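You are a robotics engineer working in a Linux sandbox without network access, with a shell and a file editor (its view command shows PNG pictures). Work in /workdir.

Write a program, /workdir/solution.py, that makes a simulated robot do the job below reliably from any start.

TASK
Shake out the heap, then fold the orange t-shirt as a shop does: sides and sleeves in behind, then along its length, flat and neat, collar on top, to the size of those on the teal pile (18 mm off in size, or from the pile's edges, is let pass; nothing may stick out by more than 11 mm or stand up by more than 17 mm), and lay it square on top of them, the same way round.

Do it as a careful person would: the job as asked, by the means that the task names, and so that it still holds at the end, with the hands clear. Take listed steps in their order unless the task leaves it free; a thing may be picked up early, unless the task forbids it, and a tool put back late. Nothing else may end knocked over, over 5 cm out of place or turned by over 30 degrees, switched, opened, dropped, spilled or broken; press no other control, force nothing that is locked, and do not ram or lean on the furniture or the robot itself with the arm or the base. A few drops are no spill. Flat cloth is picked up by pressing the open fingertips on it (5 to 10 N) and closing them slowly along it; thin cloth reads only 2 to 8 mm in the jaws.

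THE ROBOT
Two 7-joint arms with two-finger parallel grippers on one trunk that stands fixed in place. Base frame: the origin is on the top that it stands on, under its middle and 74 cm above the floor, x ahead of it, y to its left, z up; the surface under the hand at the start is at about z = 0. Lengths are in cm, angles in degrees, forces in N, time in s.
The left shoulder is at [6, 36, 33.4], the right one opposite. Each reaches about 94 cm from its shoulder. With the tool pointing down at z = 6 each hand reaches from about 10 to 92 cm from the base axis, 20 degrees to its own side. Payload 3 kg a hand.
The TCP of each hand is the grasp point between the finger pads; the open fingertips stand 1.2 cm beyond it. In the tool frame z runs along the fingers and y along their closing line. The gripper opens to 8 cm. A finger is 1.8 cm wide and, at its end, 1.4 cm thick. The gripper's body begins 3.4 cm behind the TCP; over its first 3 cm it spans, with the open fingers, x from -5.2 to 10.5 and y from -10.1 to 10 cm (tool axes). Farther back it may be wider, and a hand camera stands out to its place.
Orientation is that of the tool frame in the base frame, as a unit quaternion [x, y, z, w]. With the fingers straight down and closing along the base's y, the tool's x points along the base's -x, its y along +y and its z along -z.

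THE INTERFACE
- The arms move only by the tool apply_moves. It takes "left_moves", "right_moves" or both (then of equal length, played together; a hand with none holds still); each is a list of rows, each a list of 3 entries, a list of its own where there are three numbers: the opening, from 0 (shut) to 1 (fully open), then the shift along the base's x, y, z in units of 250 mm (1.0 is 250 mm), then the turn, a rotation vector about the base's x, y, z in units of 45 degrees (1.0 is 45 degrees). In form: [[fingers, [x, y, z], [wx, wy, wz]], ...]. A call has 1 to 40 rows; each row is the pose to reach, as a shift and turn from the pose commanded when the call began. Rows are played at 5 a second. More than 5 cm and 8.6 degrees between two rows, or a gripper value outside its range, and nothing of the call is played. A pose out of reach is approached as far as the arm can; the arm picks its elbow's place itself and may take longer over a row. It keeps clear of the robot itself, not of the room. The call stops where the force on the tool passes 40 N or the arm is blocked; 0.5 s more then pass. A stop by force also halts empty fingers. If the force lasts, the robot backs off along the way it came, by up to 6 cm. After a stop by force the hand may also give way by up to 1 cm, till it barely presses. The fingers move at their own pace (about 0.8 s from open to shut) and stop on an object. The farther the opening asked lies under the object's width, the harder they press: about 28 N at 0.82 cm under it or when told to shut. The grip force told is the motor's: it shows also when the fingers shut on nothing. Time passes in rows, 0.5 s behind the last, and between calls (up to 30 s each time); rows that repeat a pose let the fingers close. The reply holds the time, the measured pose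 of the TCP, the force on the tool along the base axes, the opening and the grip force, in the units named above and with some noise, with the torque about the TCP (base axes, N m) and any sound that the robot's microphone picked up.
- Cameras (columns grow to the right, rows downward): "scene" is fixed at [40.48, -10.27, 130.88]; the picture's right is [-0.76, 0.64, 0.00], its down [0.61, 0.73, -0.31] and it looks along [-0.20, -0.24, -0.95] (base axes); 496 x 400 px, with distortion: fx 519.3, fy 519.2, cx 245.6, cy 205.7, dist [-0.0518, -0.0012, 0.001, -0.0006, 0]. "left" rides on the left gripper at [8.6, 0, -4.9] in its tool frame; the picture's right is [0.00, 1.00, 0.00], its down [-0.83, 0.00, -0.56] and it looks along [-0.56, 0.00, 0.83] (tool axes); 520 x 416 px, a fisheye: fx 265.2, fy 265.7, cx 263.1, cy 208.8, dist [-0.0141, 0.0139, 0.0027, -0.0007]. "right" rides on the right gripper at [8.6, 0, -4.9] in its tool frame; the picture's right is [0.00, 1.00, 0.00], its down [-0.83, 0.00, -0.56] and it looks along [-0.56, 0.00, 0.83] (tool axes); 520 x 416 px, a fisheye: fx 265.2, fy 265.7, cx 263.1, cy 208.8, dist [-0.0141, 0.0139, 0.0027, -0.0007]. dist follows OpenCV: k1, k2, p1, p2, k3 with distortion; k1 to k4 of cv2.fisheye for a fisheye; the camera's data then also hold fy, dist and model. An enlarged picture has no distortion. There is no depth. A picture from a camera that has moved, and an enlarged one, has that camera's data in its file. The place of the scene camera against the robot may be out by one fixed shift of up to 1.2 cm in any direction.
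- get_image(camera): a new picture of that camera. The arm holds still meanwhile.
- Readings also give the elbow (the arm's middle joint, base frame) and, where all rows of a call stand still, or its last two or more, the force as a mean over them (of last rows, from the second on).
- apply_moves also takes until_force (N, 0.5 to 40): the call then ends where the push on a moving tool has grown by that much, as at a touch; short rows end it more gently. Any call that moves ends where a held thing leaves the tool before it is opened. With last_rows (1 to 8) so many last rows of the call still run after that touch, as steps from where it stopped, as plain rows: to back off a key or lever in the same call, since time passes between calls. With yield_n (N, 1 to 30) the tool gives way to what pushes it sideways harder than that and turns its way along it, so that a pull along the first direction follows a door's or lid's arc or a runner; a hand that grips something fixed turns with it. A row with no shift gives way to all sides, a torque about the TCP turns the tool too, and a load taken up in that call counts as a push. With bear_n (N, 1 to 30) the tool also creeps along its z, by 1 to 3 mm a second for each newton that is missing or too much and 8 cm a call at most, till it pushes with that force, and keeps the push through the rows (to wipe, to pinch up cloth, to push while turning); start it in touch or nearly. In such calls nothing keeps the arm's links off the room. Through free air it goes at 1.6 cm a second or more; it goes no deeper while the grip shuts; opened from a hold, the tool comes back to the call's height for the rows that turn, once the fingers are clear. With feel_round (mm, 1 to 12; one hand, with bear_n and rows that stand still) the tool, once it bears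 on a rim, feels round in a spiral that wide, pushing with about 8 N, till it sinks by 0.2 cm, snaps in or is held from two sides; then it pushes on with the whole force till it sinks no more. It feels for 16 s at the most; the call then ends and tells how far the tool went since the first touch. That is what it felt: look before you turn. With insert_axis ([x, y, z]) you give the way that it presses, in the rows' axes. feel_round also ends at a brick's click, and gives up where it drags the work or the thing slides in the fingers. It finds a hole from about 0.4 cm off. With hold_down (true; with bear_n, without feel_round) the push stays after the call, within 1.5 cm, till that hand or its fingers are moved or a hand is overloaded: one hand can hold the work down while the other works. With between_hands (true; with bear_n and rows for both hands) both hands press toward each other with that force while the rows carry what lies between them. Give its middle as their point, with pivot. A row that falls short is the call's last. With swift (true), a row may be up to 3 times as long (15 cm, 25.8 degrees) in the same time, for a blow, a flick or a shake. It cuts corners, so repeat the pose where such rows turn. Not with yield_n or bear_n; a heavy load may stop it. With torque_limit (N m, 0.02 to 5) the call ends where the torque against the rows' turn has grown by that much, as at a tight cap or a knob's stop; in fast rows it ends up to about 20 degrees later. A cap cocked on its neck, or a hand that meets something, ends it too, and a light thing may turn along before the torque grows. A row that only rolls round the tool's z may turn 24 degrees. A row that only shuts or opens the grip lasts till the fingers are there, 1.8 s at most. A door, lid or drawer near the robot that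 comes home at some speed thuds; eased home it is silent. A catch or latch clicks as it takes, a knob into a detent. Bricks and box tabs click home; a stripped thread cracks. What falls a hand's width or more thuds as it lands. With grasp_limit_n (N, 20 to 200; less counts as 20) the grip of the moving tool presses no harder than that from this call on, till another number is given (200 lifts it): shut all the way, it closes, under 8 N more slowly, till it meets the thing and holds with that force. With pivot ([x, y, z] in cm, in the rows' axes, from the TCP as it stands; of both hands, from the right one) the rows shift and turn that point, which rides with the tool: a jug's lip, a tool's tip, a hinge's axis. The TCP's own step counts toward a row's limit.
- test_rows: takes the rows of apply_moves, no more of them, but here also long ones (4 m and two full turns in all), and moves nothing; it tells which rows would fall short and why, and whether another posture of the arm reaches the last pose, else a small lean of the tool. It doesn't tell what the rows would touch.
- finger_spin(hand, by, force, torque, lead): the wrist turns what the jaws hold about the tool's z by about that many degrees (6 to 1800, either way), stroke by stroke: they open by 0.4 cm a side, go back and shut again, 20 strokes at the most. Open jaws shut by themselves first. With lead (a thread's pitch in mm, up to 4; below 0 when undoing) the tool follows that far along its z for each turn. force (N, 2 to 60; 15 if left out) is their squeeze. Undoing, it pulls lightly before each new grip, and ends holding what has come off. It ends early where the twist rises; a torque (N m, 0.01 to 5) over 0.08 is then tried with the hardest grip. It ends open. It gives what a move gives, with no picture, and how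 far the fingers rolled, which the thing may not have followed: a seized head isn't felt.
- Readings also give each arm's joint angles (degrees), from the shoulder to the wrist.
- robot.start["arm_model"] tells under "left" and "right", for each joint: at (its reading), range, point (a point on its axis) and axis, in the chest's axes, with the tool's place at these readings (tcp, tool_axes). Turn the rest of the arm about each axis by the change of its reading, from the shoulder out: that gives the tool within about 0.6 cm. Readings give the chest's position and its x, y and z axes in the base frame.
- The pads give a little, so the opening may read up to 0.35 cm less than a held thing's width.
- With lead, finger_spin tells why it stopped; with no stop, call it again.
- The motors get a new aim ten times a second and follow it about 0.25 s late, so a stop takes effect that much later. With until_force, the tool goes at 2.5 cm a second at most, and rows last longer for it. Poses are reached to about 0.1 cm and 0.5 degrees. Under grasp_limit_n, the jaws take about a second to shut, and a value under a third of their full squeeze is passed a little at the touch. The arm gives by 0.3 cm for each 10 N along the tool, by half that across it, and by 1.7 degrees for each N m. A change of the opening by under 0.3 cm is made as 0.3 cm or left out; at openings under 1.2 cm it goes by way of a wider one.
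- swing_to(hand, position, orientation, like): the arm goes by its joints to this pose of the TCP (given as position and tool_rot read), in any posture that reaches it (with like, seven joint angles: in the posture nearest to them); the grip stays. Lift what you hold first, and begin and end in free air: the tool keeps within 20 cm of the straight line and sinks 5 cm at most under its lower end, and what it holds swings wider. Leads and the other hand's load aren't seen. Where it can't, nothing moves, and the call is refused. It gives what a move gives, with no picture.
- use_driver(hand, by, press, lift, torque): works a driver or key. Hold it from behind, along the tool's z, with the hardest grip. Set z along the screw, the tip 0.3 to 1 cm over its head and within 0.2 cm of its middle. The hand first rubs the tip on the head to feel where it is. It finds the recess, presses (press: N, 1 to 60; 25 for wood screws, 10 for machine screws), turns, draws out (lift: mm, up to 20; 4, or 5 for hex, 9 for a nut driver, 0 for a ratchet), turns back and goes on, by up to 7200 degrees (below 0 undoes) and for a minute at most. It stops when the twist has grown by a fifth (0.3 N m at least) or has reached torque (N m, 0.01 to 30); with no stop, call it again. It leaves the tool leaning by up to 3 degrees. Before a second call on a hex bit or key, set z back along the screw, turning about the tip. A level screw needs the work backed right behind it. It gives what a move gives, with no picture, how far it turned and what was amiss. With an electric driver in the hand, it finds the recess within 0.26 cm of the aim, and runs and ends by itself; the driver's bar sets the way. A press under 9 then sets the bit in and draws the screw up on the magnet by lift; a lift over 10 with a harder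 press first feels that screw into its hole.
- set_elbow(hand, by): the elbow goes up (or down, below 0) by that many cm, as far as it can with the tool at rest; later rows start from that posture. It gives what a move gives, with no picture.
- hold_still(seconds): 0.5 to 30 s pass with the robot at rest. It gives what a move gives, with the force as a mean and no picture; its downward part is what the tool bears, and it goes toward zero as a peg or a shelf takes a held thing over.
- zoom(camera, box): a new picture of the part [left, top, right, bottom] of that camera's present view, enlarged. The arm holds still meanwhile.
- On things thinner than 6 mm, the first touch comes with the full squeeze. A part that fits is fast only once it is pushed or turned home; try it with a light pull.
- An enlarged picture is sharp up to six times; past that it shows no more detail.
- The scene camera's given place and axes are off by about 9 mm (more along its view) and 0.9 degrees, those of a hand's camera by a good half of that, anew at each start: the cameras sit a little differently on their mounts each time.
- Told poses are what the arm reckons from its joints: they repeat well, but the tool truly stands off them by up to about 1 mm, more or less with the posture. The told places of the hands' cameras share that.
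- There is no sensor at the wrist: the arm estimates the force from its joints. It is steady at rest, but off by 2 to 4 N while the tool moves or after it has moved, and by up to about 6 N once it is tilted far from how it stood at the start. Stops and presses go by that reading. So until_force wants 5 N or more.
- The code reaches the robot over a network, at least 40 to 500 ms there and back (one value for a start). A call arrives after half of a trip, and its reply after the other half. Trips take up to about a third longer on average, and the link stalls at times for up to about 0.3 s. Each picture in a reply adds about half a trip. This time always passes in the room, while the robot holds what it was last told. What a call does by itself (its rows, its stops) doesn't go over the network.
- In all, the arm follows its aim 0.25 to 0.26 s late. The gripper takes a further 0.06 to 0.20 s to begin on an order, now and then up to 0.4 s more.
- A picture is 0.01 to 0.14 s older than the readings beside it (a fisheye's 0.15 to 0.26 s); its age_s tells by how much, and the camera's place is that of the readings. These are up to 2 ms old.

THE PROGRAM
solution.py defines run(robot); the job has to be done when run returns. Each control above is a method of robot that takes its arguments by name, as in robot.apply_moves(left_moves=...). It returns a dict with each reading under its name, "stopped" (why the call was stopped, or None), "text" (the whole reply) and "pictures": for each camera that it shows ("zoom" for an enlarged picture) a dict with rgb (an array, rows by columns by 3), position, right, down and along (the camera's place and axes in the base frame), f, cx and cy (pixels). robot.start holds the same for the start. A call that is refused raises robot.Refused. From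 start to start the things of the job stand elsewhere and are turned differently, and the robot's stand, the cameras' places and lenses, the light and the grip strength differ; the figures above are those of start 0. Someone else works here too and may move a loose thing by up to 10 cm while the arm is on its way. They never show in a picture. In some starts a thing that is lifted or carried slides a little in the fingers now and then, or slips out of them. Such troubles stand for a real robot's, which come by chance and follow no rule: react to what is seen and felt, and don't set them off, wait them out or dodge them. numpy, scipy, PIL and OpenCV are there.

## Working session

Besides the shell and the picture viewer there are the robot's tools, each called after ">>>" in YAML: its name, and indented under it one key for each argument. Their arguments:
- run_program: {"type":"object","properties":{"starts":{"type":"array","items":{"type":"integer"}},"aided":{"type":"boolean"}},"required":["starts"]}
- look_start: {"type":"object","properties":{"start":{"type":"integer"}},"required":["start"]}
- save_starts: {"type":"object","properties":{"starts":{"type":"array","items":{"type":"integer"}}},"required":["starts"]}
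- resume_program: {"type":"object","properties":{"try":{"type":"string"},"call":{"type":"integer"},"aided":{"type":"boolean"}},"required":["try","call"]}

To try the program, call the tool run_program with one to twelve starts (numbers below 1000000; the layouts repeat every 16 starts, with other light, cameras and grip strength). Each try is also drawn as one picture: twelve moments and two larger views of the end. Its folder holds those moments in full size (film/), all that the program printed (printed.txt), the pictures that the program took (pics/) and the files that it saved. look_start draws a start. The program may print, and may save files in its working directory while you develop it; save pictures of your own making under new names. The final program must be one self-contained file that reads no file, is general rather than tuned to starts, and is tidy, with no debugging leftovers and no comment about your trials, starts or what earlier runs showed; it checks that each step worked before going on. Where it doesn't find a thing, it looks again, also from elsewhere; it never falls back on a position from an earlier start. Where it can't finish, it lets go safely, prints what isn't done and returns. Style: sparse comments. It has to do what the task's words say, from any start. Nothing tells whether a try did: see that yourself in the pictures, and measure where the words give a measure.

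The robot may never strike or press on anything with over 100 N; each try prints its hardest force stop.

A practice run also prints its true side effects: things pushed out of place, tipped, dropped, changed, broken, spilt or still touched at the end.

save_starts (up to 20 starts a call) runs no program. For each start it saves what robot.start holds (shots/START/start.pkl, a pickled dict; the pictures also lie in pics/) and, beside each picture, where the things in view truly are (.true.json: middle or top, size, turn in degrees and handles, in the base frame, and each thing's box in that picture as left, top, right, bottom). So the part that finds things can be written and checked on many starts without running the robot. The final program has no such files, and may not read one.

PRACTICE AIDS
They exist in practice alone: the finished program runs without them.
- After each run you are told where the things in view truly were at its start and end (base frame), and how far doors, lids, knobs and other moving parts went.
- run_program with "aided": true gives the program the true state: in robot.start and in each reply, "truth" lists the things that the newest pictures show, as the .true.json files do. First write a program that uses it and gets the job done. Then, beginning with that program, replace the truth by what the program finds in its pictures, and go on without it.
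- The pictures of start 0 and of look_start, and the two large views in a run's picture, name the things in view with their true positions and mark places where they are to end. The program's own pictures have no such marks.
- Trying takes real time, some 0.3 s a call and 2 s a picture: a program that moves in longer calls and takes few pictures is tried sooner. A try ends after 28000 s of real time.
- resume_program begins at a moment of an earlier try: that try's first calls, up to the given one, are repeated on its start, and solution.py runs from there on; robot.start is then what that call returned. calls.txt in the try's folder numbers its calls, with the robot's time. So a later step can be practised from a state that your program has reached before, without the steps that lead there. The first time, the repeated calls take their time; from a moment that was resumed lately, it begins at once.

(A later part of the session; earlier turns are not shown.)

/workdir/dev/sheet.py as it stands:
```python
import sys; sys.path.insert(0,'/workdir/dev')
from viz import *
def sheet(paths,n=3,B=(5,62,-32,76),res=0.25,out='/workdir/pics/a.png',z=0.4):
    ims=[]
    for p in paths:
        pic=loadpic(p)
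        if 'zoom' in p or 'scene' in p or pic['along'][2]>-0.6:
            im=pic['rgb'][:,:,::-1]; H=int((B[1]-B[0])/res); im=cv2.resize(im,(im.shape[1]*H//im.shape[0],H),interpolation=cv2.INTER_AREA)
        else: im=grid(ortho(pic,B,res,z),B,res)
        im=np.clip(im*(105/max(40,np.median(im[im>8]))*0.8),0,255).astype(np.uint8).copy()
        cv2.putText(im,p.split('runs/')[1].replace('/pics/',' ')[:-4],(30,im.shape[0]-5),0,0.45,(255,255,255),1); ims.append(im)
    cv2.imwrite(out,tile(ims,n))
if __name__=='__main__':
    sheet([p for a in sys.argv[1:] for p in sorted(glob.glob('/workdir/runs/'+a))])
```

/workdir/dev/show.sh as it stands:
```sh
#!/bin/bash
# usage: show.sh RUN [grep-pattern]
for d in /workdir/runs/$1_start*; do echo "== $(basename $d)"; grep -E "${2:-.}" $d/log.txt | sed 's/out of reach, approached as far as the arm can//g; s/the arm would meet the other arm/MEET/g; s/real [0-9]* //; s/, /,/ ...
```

View /workdir/start0/pics/000_scene.png

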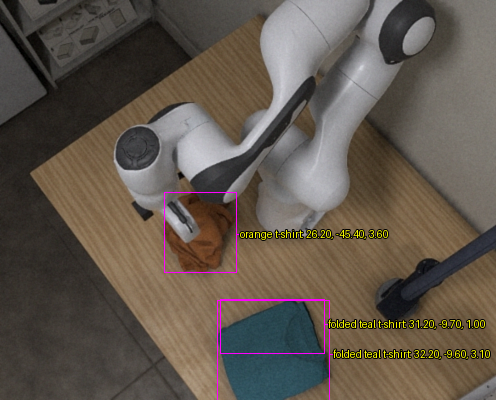

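```bash
cd /workdir; cat dev/kin.py dev/fake.py dev/smoke.py dev/dry.py dev/viz.py; dev/show.sh 013 "lie|open|length|tail|truth" 200 | head -60; ls runs/013_start0/pics | head -80
```

```text
import sys; sys.path.insert(0,'/workdir/dev')
import numpy as np, pickle
from base import *
S0=pickle.load(open('/workdir/shots/0/start.pkl','rb')); M=S0['arm_model']; CH=np.array([0,0,33.4])
def fk(h,q):
    m=M[h]; R=Rot.identity(); t=np.zeros(3); pts=[]; ax=[]
    for i in range(7):
        p=R.apply(m['point'][i])+t; a=R.apply(m['axis'][i]); pts.append(p+CH); ax.append(a)
        d=Rot.from_rotvec(unit(a)*(q[i]-m['at'][i]),degrees=True)
        R=d*R; t=d.apply(t-p)+p
    return R.apply(m['tcp'])+t+CH, R*Rot.from_matrix(np.array(m['tool_axes']).T), np.array(pts), np.array(ax)
def swivel(h,q):
    _,_,P,_=fk(h,q); s,e,w=P[0],P[3],P[4]; d=unit(w-s); up=unit(np.array([0,0,1.])-d*d[2]); lf=np.cross(up,d)
    return np.degrees(np.arctan2((e-s)@lf,(e-s)@up))*SIDE[h]
def ik(h,pos,rot,sw,q0=None):
    lo,hi=np.array(M[h]['range']).T; best=None
    az=heading(np.array(pos[:2])-SHOULDER[h][:2])
    for q in ([q0] if q0 is not None else [[az*-SIDE[h]*0+a,b,c,120,0,60,-40] for a,b,c in((0,30,0),(60,30,-40),(-60,30,40),(40,-30,0),(-40,-30,0))]):
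        def f(q):
            p,r,_,_=fk(h,q); return np.r_[p-pos,(r*rot.inv()).as_rotvec(degrees=True)*.5,(swivel(h,q)-sw)*.1]
        r=optimize.least_squares(f,np.clip(q,lo+1,hi-1),bounds=(lo,hi))
        c=r.cost+1e-7*np.sum(r.x[[0,2,4]]**2)
        if best is None or c<best[0]: best=(c,r.x)
    return best[1],best[0]
def caps(h,q):
    p,r,P,A=fk(h,q); x,y,z=r.as_matrix().T; f=unit(P[4]-P[3]); k=PLATE[h]
    e5=P[4]-A[4]*np.sign(A[4]@f)*26; a5=A[4]*np.sign(A[4]@f)
    return {'col':(P[0]-[0,0,33],P[0],6.5),'sh':(P[0]-A[1]*6,P[0]+A[1]*6,6.5),'upper':(P[0],P[2],6),'elbow':(P[3]-A[3]*6,P[3]+A[3]*6,6),
            'fore':(P[3],e5+a5*5,6),'plate':(e5+a5*8+A[5]*k*5,P[4]+A[5]*k*9,4),'j6':(P[4]+A[5]*k*8,P[4]-A[5]*k*1,5),'w6':(P[4],P[6],5),'w7':(P[6]-z*4,p-z*10,4.6),
            'hand':(p-z*6.5-y*7.5,p-z*6.5+y*7.5,3.2),'cam':(p-z*6+x*8-y*2,p-z*6+x*8+y*2,2.8),'back':(p-z*6-x*2.5,p-z*10-x*2.5,2.7)}
PLATE={'left':-1,'right':1}
def segd(a,b):
    t=np.linspace(0,1,25)[:,None]; A=a[0]+(a[1]-a[0])*t; B=b[0]+(b[1]-b[0])*t
    return np.linalg.norm(A[:,None]-B[None],axis=2).min()-a[2]-b[2]
def clear(ql,qr,n=3):
    L,R=caps('left',ql),caps('right',qr)
    return sorted((round(float(segd(a,b)),1),i,j) for i,a in L.items() for j,b in R.items())[:n]
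if __name__=='__main__':
    print(M['left']['range'],M['left']['axis'][0],M['right']['axis'][0])
    for tag,l,r in [('fail',[81.0,-48.4,-73.2,142.8,-51.5,66.5,-138.1],[70.6,28.4,1.4,89.7,-0.5,62.0,70.4]),
      ('fail',[51.7,13.9,2.3,139.1,-0.9,27.1,-4.2],[128.2,-39.6,-110.3,143.6,-64.8,41.5,-50.5]),
      ('fail',[68.0,-23.9,-62.9,142.0,-24.5,57.0,-156.9],[38.6,34.0,42.5,91.5,-30.0,63.8,88.0]),
      ('fail',[81.2,-33.3,-78.8,146.2,-40.6,54.7,-145.6],[42.8,42.3,38.4,87.8,-34.6,60.2,90.5]),
      ('fail',[80.5,17.8,-30.3,144.1,37.0,19.8,-68.6],[-56.9,62.1,75.3,146.0,-83.5,54.8,-11.8]),
      ('ok',[55.1,24.6,-7.0,129.1,6.6,26.4,-58.9],[48.7,7.5,-19.6,160.8,11.2,12.5,-59.7]),
      ('ok',[56.8,-10.1,3.8,128.9,0.8,61.1,1.5],[58.9,-40.3,-30.2,149.9,-20.5,67.5,-78.3]),
      ('ok',[104.0,-21.4,-46.5,132.9,-17.4,63.0,-34.4],[52.2,-47.9,-13.0,158.0,-11.0,69.4,-30.6]),
      ('ok',[77.6,38.3,-29.6,111.4,37.8,37.5,-86.9],[-79.2,47.6,74.3,155.9,-82.0,40.6,-2.6]),
      ('ok',[75.9,14.2,-23.9,152.0,34.6,12.2,-49.7],[-50.2,64.2,74.7,141.6,-82.0,55.9,-25.3]),
      ('side',[123.6,-46.6,-137.3,116.5,-52.4,38.5,-68.5],[52.8,51.8,-13.4,87.6,15.9,42.5,-57.3]),
      ('hold',[32.9,-31.5,-12.5,98.4,-7.0,112.5,-70.6],[63.9,-47.6,-36.9,149.6,6.8,50.0,-61.5])]:
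        for k1,k2 in((1,1),(1,-1),(-1,1),(-1,-1)):
          PLATE.update(left=k1,right=k2); print(k1,k2,tag,fk('left',l)[0].round(1),fk('right',r)[0].round(1),'sw',round(swivel('left',l)),round(swivel('right',r)),clear(l,r))
"""Dry run of solution.py against a stub that only checks row limits and reach."""
import sys, pickle, runpy, numpy as np, os
from scipy.spatial.transform import Rotation as Rot
class Fake:
    class Refused(Exception): pass
    def __init__(s, n=0):
        s.start = pickle.load(open(f'/workdir/shots/{n}/start.pkl','rb')); s.r = dict(s.start); s.t=0
    def apply_moves(s, **kw):
        r = dict(s.r); k = 3 if kw.get('swift') else 1
        for h in ('left','right'):
            rows = kw.get(h+'_moves')
            if not rows: continue
            assert len(rows) <= 40
            p=np.zeros(3); q=Rot.identity()
            for g,d,w in rows:
                d=np.array(d)*25; w=Rot.from_rotvec(np.array(w)*45,degrees=True)
                assert 0<=g<=1 and np.linalg.norm(d-p)<=5*k and np.degrees((w*q.inv()).magnitude())<=8.6*k, (h,np.linalg.norm(d-p),np.degrees((w*q.inv()).magnitude()))
                p,q=d,w
            r[h+'_position']=(np.array(r[h+'_position'])+p).tolist(); r[h+'_tool_rot']=(q*Rot.from_quat(r[h+'_tool_rot'])).as_quat().tolist(); r[h+'_opening']=max(g*8,0.4)
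            n=len(rows)
        r['time_s']+=n*0.2+0.8; s.r=r
        return r
    def get_image(s, camera): return s.r
    def hold_still(s, seconds): return s.r
    def zoom(s, camera, box): return {'pictures':{'zoom':s.r['pictures']['left']}}
    def swing_to(s, hand, position, orientation, like):
        s.r=dict(s.r); s.r[hand+'_position']=position; s.r[hand+'_tool_rot']=orientation; return s.r
import sys,os; sys.path.insert(0,'/workdir/dev'); os.chdir('/tmp/w')
import fake, numpy as np, types
ns={}; exec(open('/workdir/solution.py').read(),ns); S=types.SimpleNamespace(**ns)
P=S.plane(S.BOX,S.RES); xy=P[...,:2]
def mk(mask):
    v=types.SimpleNamespace(xy=xy); top=(xy[...,0]<52.3)&(xy[...,1]<71)&(xy[...,1]>-88)
    v.pile=(abs(xy[...,0]-32)<12)&(abs(xy[...,1]+9)<11); v.shirt=mask&top; v.table=top&~mask&~v.pile; return v
def lie(q): return S.Lie(q).outside(xy.reshape(-1,2)).reshape(xy.shape[:2])<0
def rect(x0,x1,y0,y1): return (xy[...,0]>x0)&(xy[...,0]<x1)&(xy[...,1]>y0)&(xy[...,1]<y1)
L=S.Lie([27,40,-140,1,0]); a,b=L.unfolded([[-27.3,11.5],[16.6,47.4]]); n=S.across(S.unit(b-a)); n*=np.sign(n@(L.origin-a))
views=[mk(rect(16,36,-55,-38)),mk(rect(33,43,18,45)),mk(lie([27,40,-140,1,0,S.heading(n),(a-L.q[:2])@n])),mk(lie([43,33,-90,1,0])),mk(rect(26,55,9,56)),mk(rect(26,47,9,56)),mk(rect(26,47,9,56)),mk(rect(26,47,9,56))]
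def view(self,*h,z=0):
    self.shots=[(self.robot.start['pictures']['left'],0)]; return views.pop(0)
S.Job.view=view; S.Job.hang_length=lambda s,w:53
r=fake.Fake(0); ns['run'](r); print(r.r['time_s']); print(open('log.txt').read()[-2500:])

PILES = [((32.2,-9.6),72),((28.8,-6.2),95),((33.7,-15.7),91),((29.1,-6.9),117),((27.8,-6.1),111),((29.6,-9.3),78),((31,-14.9),82),((32.9,-14.5),70),((32.2,-14.9),121),((27,-16),95),((32,-5.3),70),((35,-5),120)]
def run(robot):
    J = Job(robot); A = J.arms
    k = variant(robot, 3)
    for c, yaw in PILES[k::3]:
        try:
            J.go(left=[LOOK], right=[PARK["right"]])
            J.go(left=[([38, -8, 42], (0, 25), 1), ()], right=[([30, -60, 40], (20, 0)), ()])
            inner, outer = np.array([28.8, 33.]), np.array([45., 33.])
            spots = J.reach_middle(inner, outer)
            J.go(**{h: [(at(xy, 6), aim), (at(xy, 2),)] for h, (xy, aim) in spots.items()}); say(A.last, "mid", True)
            J.lay_on_pile(inner, outer, np.array(c), toward(yaw - 90))
            J.release(*HANDS)
            print(c, yaw, "ok")
        except Setback as e:
            print(c, yaw, "FAIL")
        A.go(left=[(A.pos["left"] + [5, 10, 5],), ([45, 20, 35], (-45, 0))], right=[(A.pos["right"] + [0, -10, 5],), ([35, -50, 35], (45, 0))])
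import sys; sys.path.insert(0,'/workdir/dev')
import numpy as np, cv2, json, pickle, glob, os
from base import project, ortho
def loadpic(path):
    d=json.load(open(path[:-4]+'.json'))
    for k in ('position','right','down','along','dist'):
        if k in d: d[k]=np.array(d[k],float)
    d['rgb']=cv2.imread(path)[:,:,::-1].copy()
    return d
def grid(im,box,res,step=10):
    im=np.ascontiguousarray(im[:,:,::-1])
    for x in range(int(np.ceil(box[0]/step))*step,int(box[1]),step):
        r=int(round((x-box[0])/res)); im[r,::4]=(255,255,255); cv2.putText(im,str(x),(2,r-2),0,0.4,(0,255,255),1)
    for y in range(int(np.ceil(box[2]/step))*step,int(box[3]),step):
        c=int(round((y-box[2])/res)); im[::4,c]=(255,255,255); cv2.putText(im,str(y),(c+2,12),0,0.4,(0,255,255),1)
    return im
def tile(ims,n,w=None):
    if w: ims=[cv2.resize(i,(w,int(i.shape[0]*w/i.shape[1])),interpolation=cv2.INTER_AREA) for i in ims]
    H=max(i.shape[0] for i in ims); W=max(i.shape[1] for i in ims)
    out=np.zeros((H*((len(ims)+n-1)//n),W*min(n,len(ims)),3),np.uint8)
    for k,i in enumerate(ims):
        if i.ndim==2: i=np.dstack([i]*3)
        out[k//n*H:k//n*H+i.shape[0],k%n*W:k%n*W+i.shape[1]]=i
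    return out
def load_code(*names):
    ns={}
    for n in names: exec(open(f'/workdir/dev/{n}.py').read(),ns)
    import types; return types.SimpleNamespace(**ns)
def draw_lie(S,im,lie,box,res,col=(0,255,0)):
    C=S.CUT; pts=np.vstack([np.linspace(a,b,20) for a,b in zip(C,np.roll(C,-1,0))])
    xy=lie.place(pts); px=np.c_[(xy[:,1]-box[2])/res,(xy[:,0]-box[0])/res]
    cv2.polylines(im,[np.round(px).astype(np.int32)],True,col,1)
    return im
== 013_start0
   truth [[26.6,-38.1,0.3],[28.3,-46.6,2.0],[16.1,-47.0,0.1],[33.9,-40.0,0.1],[21.4,-54.7,0.3]] open 0.17 top 13.2
   truth [[26.6,-38.1,0.3],[28.3,-46.6,2.0],[16.1,-47.0,0.1],[33.9,-40.0,0.1],[21.4,-54.7,0.3]] open 0.17 top 13.2
   truth [[40.8,30.7,27.4],[33.8,24.2,9.8],[41.2,28.4,11.9],[37.9,28.6,62.3],[36.5,36.4,35.5]] open 0.1 top 65.4
length 59.4
   truth [[38.7,37.9,0.7],[33.7,17.7,1.5],[40.9,26.6,0.1],[37.9,44.4,31.9],[37.1,47.0,4.2]] open 0.21 top 34.8
tail [35.0,18.5] [35.4,20.3]
   truth [[35.5,28.0,0.2],[17.5,4.8,1.7],[51.4,17.3,1.0],[15.5,43.7,1.3],[41.6,43.0,0.2]] open 0.61 top 4.0
lie [24.1,27.3,224.0,1.0,-0.0,3.2,-7.0] miss 0.09
   truth [[39.2,6.4,21.6],[36.1,8.4,50.0],[41.3,46.9,51.5],[35.2,37.9,8.4],[36.9,51.0,32.6]] open 0.12 top 55.3
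laid open sim 86.5 L [62.3,47.5,2.8] 0.19 0.9 R [58.6,10.2,2.6] 0.37 -0.1  
   truth [[32.5,5.8,0.2],[53.5,9.1,-9.9],[54.0,43.7,-16.4],[17.4,38.0,1.0],[42.2,51.8,0.2]] open 0.68 top 2.8
open [43.9,29.8,276.7,1.0,-0.0] miss 0.06
   truth [[29.1,8.5,0.2],[52.6,11.6,-2.9],[56.2,43.9,-10.1],[35.5,44.7,0.1],[36.5,49.4,0.2]] open 0.62 top 4.2
   truth [[28.4,8.9,0.2],[39.5,12.6,1.8],[40.2,48.2,0.8],[35.5,44.6,0.1],[38.3,53.6,0.5]] open 0.48 top 4.2
strip [27.4,30.7] [46.4,29.1] width 19.06 -96.84 -92.86 length 46.31
   truth [[28.4,8.9,0.2],[39.5,12.6,1.8],[40.2,48.2,0.8],[35.5,44.6,0.1],[38.3,53.6,0.5]] open 0.48 top 4.2
   truth [[22.4,-18.0,0.6],[30.7,3.9,1.4],[27.2,0.1,4.7],[22.7,-16.8,4.6],[21.4,-1.4,3.2]] open 0.35 top 9.4
== 013_start1
   truth [[26.6,-38.1,0.3],[28.3,-46.6,2.0],[16.1,-47.0,0.1],[33.9,-40.0,0.1],[21.4,-54.7,0.3]] open 0.17 top 13.2
   truth [[26.6,-38.1,0.3],[28.3,-46.6,2.0],[16.1,-47.0,0.1],[33.9,-40.0,0.1],[21.4,-54.7,0.3]] open 0.17 top 13.2
   truth [[36.5,28.2,27.8],[31.3,21.2,10.9],[44.3,22.5,13.2],[38.0,22.8,62.8],[39.2,30.7,38.3]] open 0.11 top 65.5
length 56.0
   truth [[35.2,22.0,2.5],[36.8,25.3,0.3],[42.2,22.2,0.1],[37.4,6.1,29.0],[36.6,16.5,6.9]] open 0.21 top 31.0
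tail [33.2,25.5] [33.2,23.7]
   truth [[42.9,68.2,30.5],[42.1,65.9,42.1],[40.3,88.5,18.8],[38.6,51.3,0.2],[39.3,71.1,0.2]] open 0.14 top 45.4
   truth [[43.9,66.5,29.4],[42.1,65.9,42.0],[41.5,84.8,14.4],[40.3,48.9,2.8],[38.8,70.9,0.3]] open 0.17 top 45.4
== 013_start13
   truth [[26.6,-38.1,0.3],[28.3,-46.6,2.0],[16.1,-47.0,0.1],[33.9,-40.0,0.1],[21.4,-54.7,0.3]] open 0.17 top 13.2
   truth [[26.6,-38.1,0.3],[28.3,-46.6,2.0],[16.1,-47.0,0.1],[33.9,-40.0,0.1],[21.4,-54.7,0.3]] open 0.17 top 13.2
   truth [[34.3,22.0,28.9],[42.4,34.8,10.6],[35.5,28.1,12.9],[37.6,28.1,63.6],[37.4,37.4,36.9]] open 0.1 top 65.7
length 54.4
   truth [[35.1,27.6,3.4],[43.6,21.1,0.2],[34.9,17.2,0.3],[37.8,44.0,28.2],[36.8,44.3,1.2]] open 0.25 top 30.1
tail [33.4,17.5] [33.5,19.3]
   truth [[51.8,47.6,0.6],[50.9,12.2,0.3],[19.6,6.9,2.1],[20.6,55.1,1.4],[30.1,30.4,0.2]] open 0.67 top 3.8
lie [38.5,28.5,14.1,1.0,-0.0,90.3,-16.2] miss 0.11
   truth [[45.8,35.8,16.3],[31.1,28.6,34.3],[38.3,25.9,65.3],[32.6,40.3,19.0],[38.1,28.9,42.7]] open 0.1 top 66.9
length 46.4
   truth [[45.8,21.0,0.2],[32.2,31.2,4.5],[38.2,41.9,21.7],[31.6,24.5,0.1],[39.9,37.7,2.8]] open 0.24 top 23.4
tail [44.1,20.2] [43.9,22.0]
   truth [[39.6,22.1,63.0],[37.9,20.3,45.1],[39.1,28.4,17.6],[44.1,22.6,30.4],[33.7,26.5,22.3]] open 0.09 top 66.3
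length 52.8
   truth [[39.1,5.2,25.6],[37.4,5.1,6.9],[38.8,33.0,0.1],[46.7,15.3,0.5],[32.8,23.0,0.2]] open 0.18 top 29.4
tail [39.0,33.7] [39.6,32.0]
   truth [[20.8,9.0,0.8],[30.0,25.4,0.9],[19.9,52.7,3.0],[51.4,18.5,1.0],[43.8,45.3,0.2]] open 0.61 top 4.2
lie [24.4,30.7,219.0,1.0,0.0,-5.4,-5.9] miss 0.05
   truth [[39.7,10.1,49.7],[39.3,10.6,31.2],[32.7,34.9,10.9],[40.7,47.1,49.9],[37.5,49.2,34.4]] open 0.14 top 55.5
laid open sim 163.2 L [62.7,47.4,2.7] 0.22 2.4 R [59.2,10.2,2.6] 0.65 -0.9  
   truth [[56.6,14.7,-19.3],[45.2,9.0,0.2],[21.4,37.3,1.2],[53.0,42.1,-21.2],[47.1,49.9,0.2]] open 0.52 top 2.5
open [49.3,29.4,282.4,1.0,0.0] miss 0.13
   truth [[55.0,12.9,-21.9],[45.6,8.6,0.2],[27.9,42.7,0.8],[52.9,43.5,-23.9],[49.3,49.9,0.2]] open 0.42 top 7.5
   truth [[55.0,12.6,-21.8],[45.6,8.6,0.2],[27.9,42.7,0.8],[53.0,43.6,-23.9],[49.3,49.9,0.2]] open 0.42 top 7.5
== 013_start3
   truth [[26.6,-38.1,0.3],[28.3,-46.6,2.0],[16.1,-47.0,0.1],[33.9,-40.0,0.1],[21.4,-54.7,0.3]] open 0.17 top 13.2
   truth [[26.6,-38.1,0.3],[28.3,-46.6,2.0],[16.1,-47.0,0.1],[33.9,-40.0,0.1],[21.4,-54.7,0.3]] open 0.17 top 13.2
   truth [[36.7,34.2,27.7],[41.8,23.2,9.5],[39.3,30.6,11.5],[38.1,29.3,62.7],[32.6,36.2,35.7]] open 0.1 top 65.1
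length 60.6
   truth [[36.3,39.7,1.1],[43.3,21.7,0.2],[41.5,31.2,0.1],[38.1,45.2,33.4],[36.7,49.8,5.6]] open 0.18 top 35.7
tail [43.0,22.5] [42.7,24.3]
   truth [[39.9,-5.5,19.8],[42.0,2.4,40.0],[40.7,-14.5,12.5],[40.0,19.1,0.2],[40.6,5.0,0.5]] open 0.14 top 44.3
000_left.json
000_left.png
000_right.json
000_right.png
000_scene.json
000_scene.png
002_left.json
002_left.png
003_right.json
003_right.png
015_right.json
015_right.png
019_right.json
019_right.png
033_left.json
033_left.png
034_zoom.json
034_zoom.png
041_left.json
041_left.png
048_left.json
048_left.png
049_zoom.json
049_zoom.png
060_left.json
060_left.png
069_left.json
069_left.png
072_left.json
072_left.png
073_zoom.json
073_zoom.png
087_scene.json
087_scene.png
094_left.json
094_left.png
095_zoom.json
095_zoom.png
```

```bash
cd /workdir; python dev/sheet.py '013_start0/pics/03[34]*.png' '013_start0/pics/04[89]*.png' '013_start0/pics/06[09]*.png' '013_start0/pics/07[23]*.png' '013_start0/pics/09[45]*.png'; ls runs/010_start6/pics | grep png; cat shots/0/pics/000_scene.true.json 2>/dev/null | head -60
```

```text
030_left.png
031_left.png
032_zoom.png
037_left.png
038_right.png
042_left.png
047_left.png
048_zoom.png
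049_zoom.png
{"time_s": 0.0, "things": [{"name": "orange t-shirt", "centre": [26.2, -45.4, 3.6], "corners": [[36.2, -39.1, 1.0], [28.7, -34.8, 1.2], [14.8, -46.4, 0.5], [23.2, -55.2, 0.2]], "top_z": 13.2, "own_corners": [[26.6, -38.1, 0.3], [28.3, -46.6, 2.0], [16.1, -47.0, 0.1], [33.9, -40.0, 0.1]], "lies_open": 0.17, "neck": [21.4, -54.7, 0.3], "box": [164, 192, 236, 272]}, {"name": "folded teal t-shirt", "centre": [32.2, -9.6, 3.1], "size": [21.5, 24.4, 2.1], "yaw": 72.0, "tilt": 0, "foot_top_z": [2.1, 4.1], "box": [217, 300, 329, 411]}, {"name": "folded teal t-shirt", "centre": [31.2, -9.7, 1.0], "size": [21.5, 24.4, 2.1], "yaw": 69.0, "tilt": 0, "foot_top_z": [-0.2, 2.2], "box": [220, 299, 324, 353]}]}
```

View /workdir/pics/a.png

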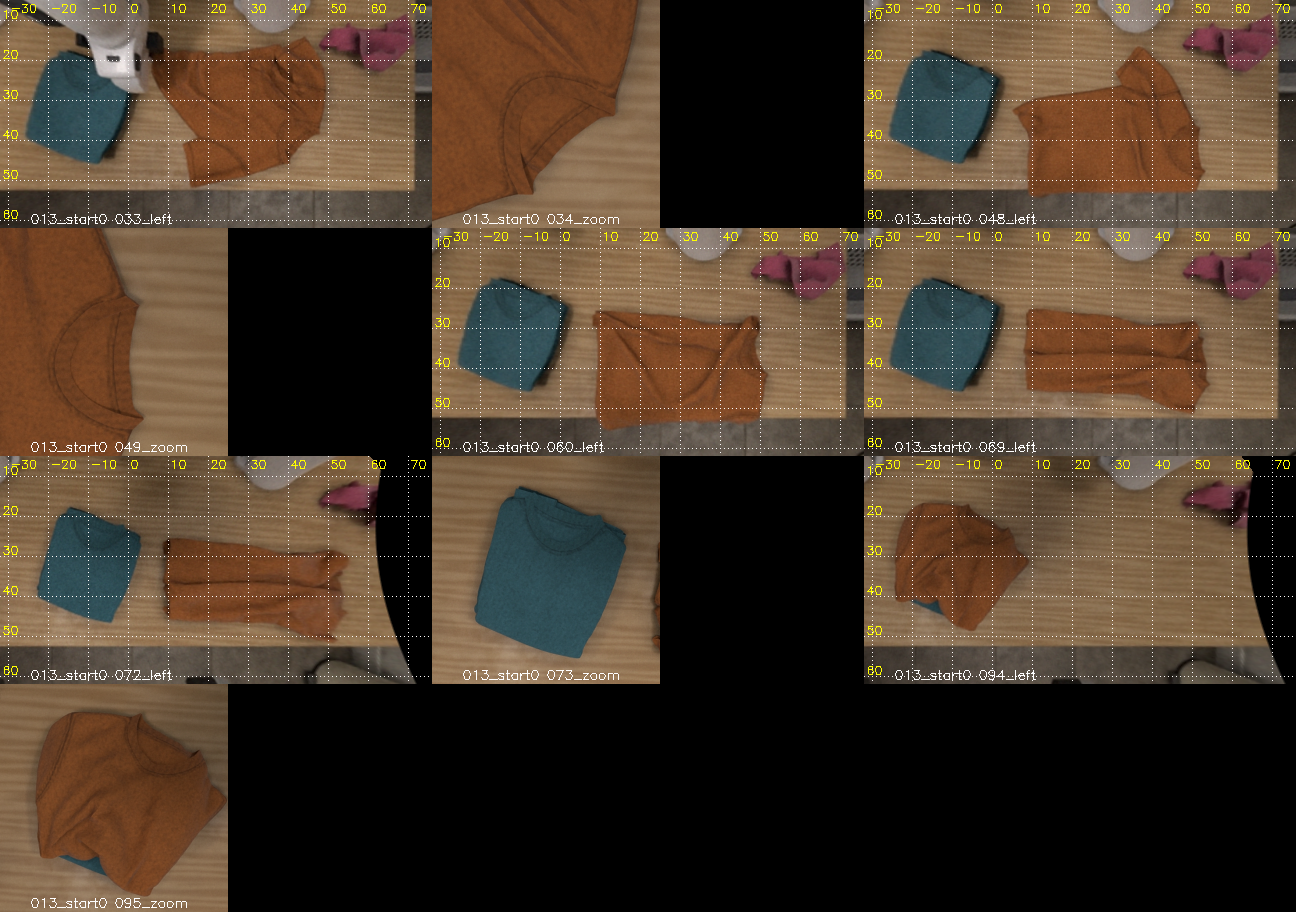

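```bash
cd /workdir; cp dev/job.py dev/job_old.py; ls shots; python - <<'E'
import pickle,json,glob
for n in range(16):
    s=pickle.load(open(f'shots/{n}/start.pkl','rb'))
    t=json.load(open(glob.glob(f'shots/{n}/pics/*scene.true.json')[0]))['things']
    p=[x for x in t if 'teal' in x['name']]
    top=max(p,key=lambda x:x['centre'][2]) if p else None
    print(n,s['left_position'],s['right_position'],top and (top['centre'][:2],top['yaw']))
E
python dev/sheet.py '010_start6/pics/03[01]*.png' '010_start6/pics/04[27]*.png' '013_start6/pics/03*_left.png' '013_start9/pics/03*_left.png'
```

```text
0
1
10
11
12
13
14
15
2
3
4
5
6
7
8
9
0 [59.15, -0.55, 28.97] [31.92, -45.2, 31.98] ([32.2, -9.6], 72.0)
1 [55.27, -9.09, 35.18] [45.98, -50.79, 33.17] ([32.4, -6.4], 115.0)
2 [54.71, -3.2, 29.84] [34.51, -49.01, 33.57] ([28.8, -6.2], 95.0)
3 [48.54, -0.15, 31.06] [41.01, -53.27, 26.85] ([33.7, -15.7], 91.0)
4 [57.44, -8.75, 37.27] [44.42, -50.38, 33.24] ([31.5, -8.3], 75.0)
5 [57.2, -1.37, 29.53] [42.31, -53.74, 37.64] ([32.0, -5.3], 78.0)
6 [55.18, -2.21, 36.56] [44.01, -50.03, 27.62] ([32.5, -4.5], 107.0)
7 [58.31, -9.5, 26.75] [43.79, -50.97, 32.0] ([33.7, -8.3], 92.0)
8 [55.11, -10.98, 32.38] [35.36, -50.95, 30.44] ([29.1, -6.9], 117.0)
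9 [53.91, -4.26, 28.03] [35.82, -42.46, 27.2] ([27.8, -6.1], 111.0)
10 [50.91, -7.19, 35.25] [35.44, -48.76, 37.26] ([29.6, -9.3], 78.0)
11 [55.03, -10.11, 30.2] [40.0, -55.21, 33.29] ([30.3, -5.4], 116.0)
12 [57.56, -7.01, 28.92] [46.62, -49.56, 37.72] ([31.0, -14.9], 82.0)
13 [61.16, -4.0, 29.21] [43.27, -48.45, 33.73] ([32.9, -14.5], 70.0)
14 [52.08, -0.86, 30.01] [42.09, -46.9, 28.07] ([35.1, -14.7], 91.0)
15 [54.95, -10.65, 30.99] [36.16, -41.62, 36.83] ([32.2, -14.9], 121.0)
```

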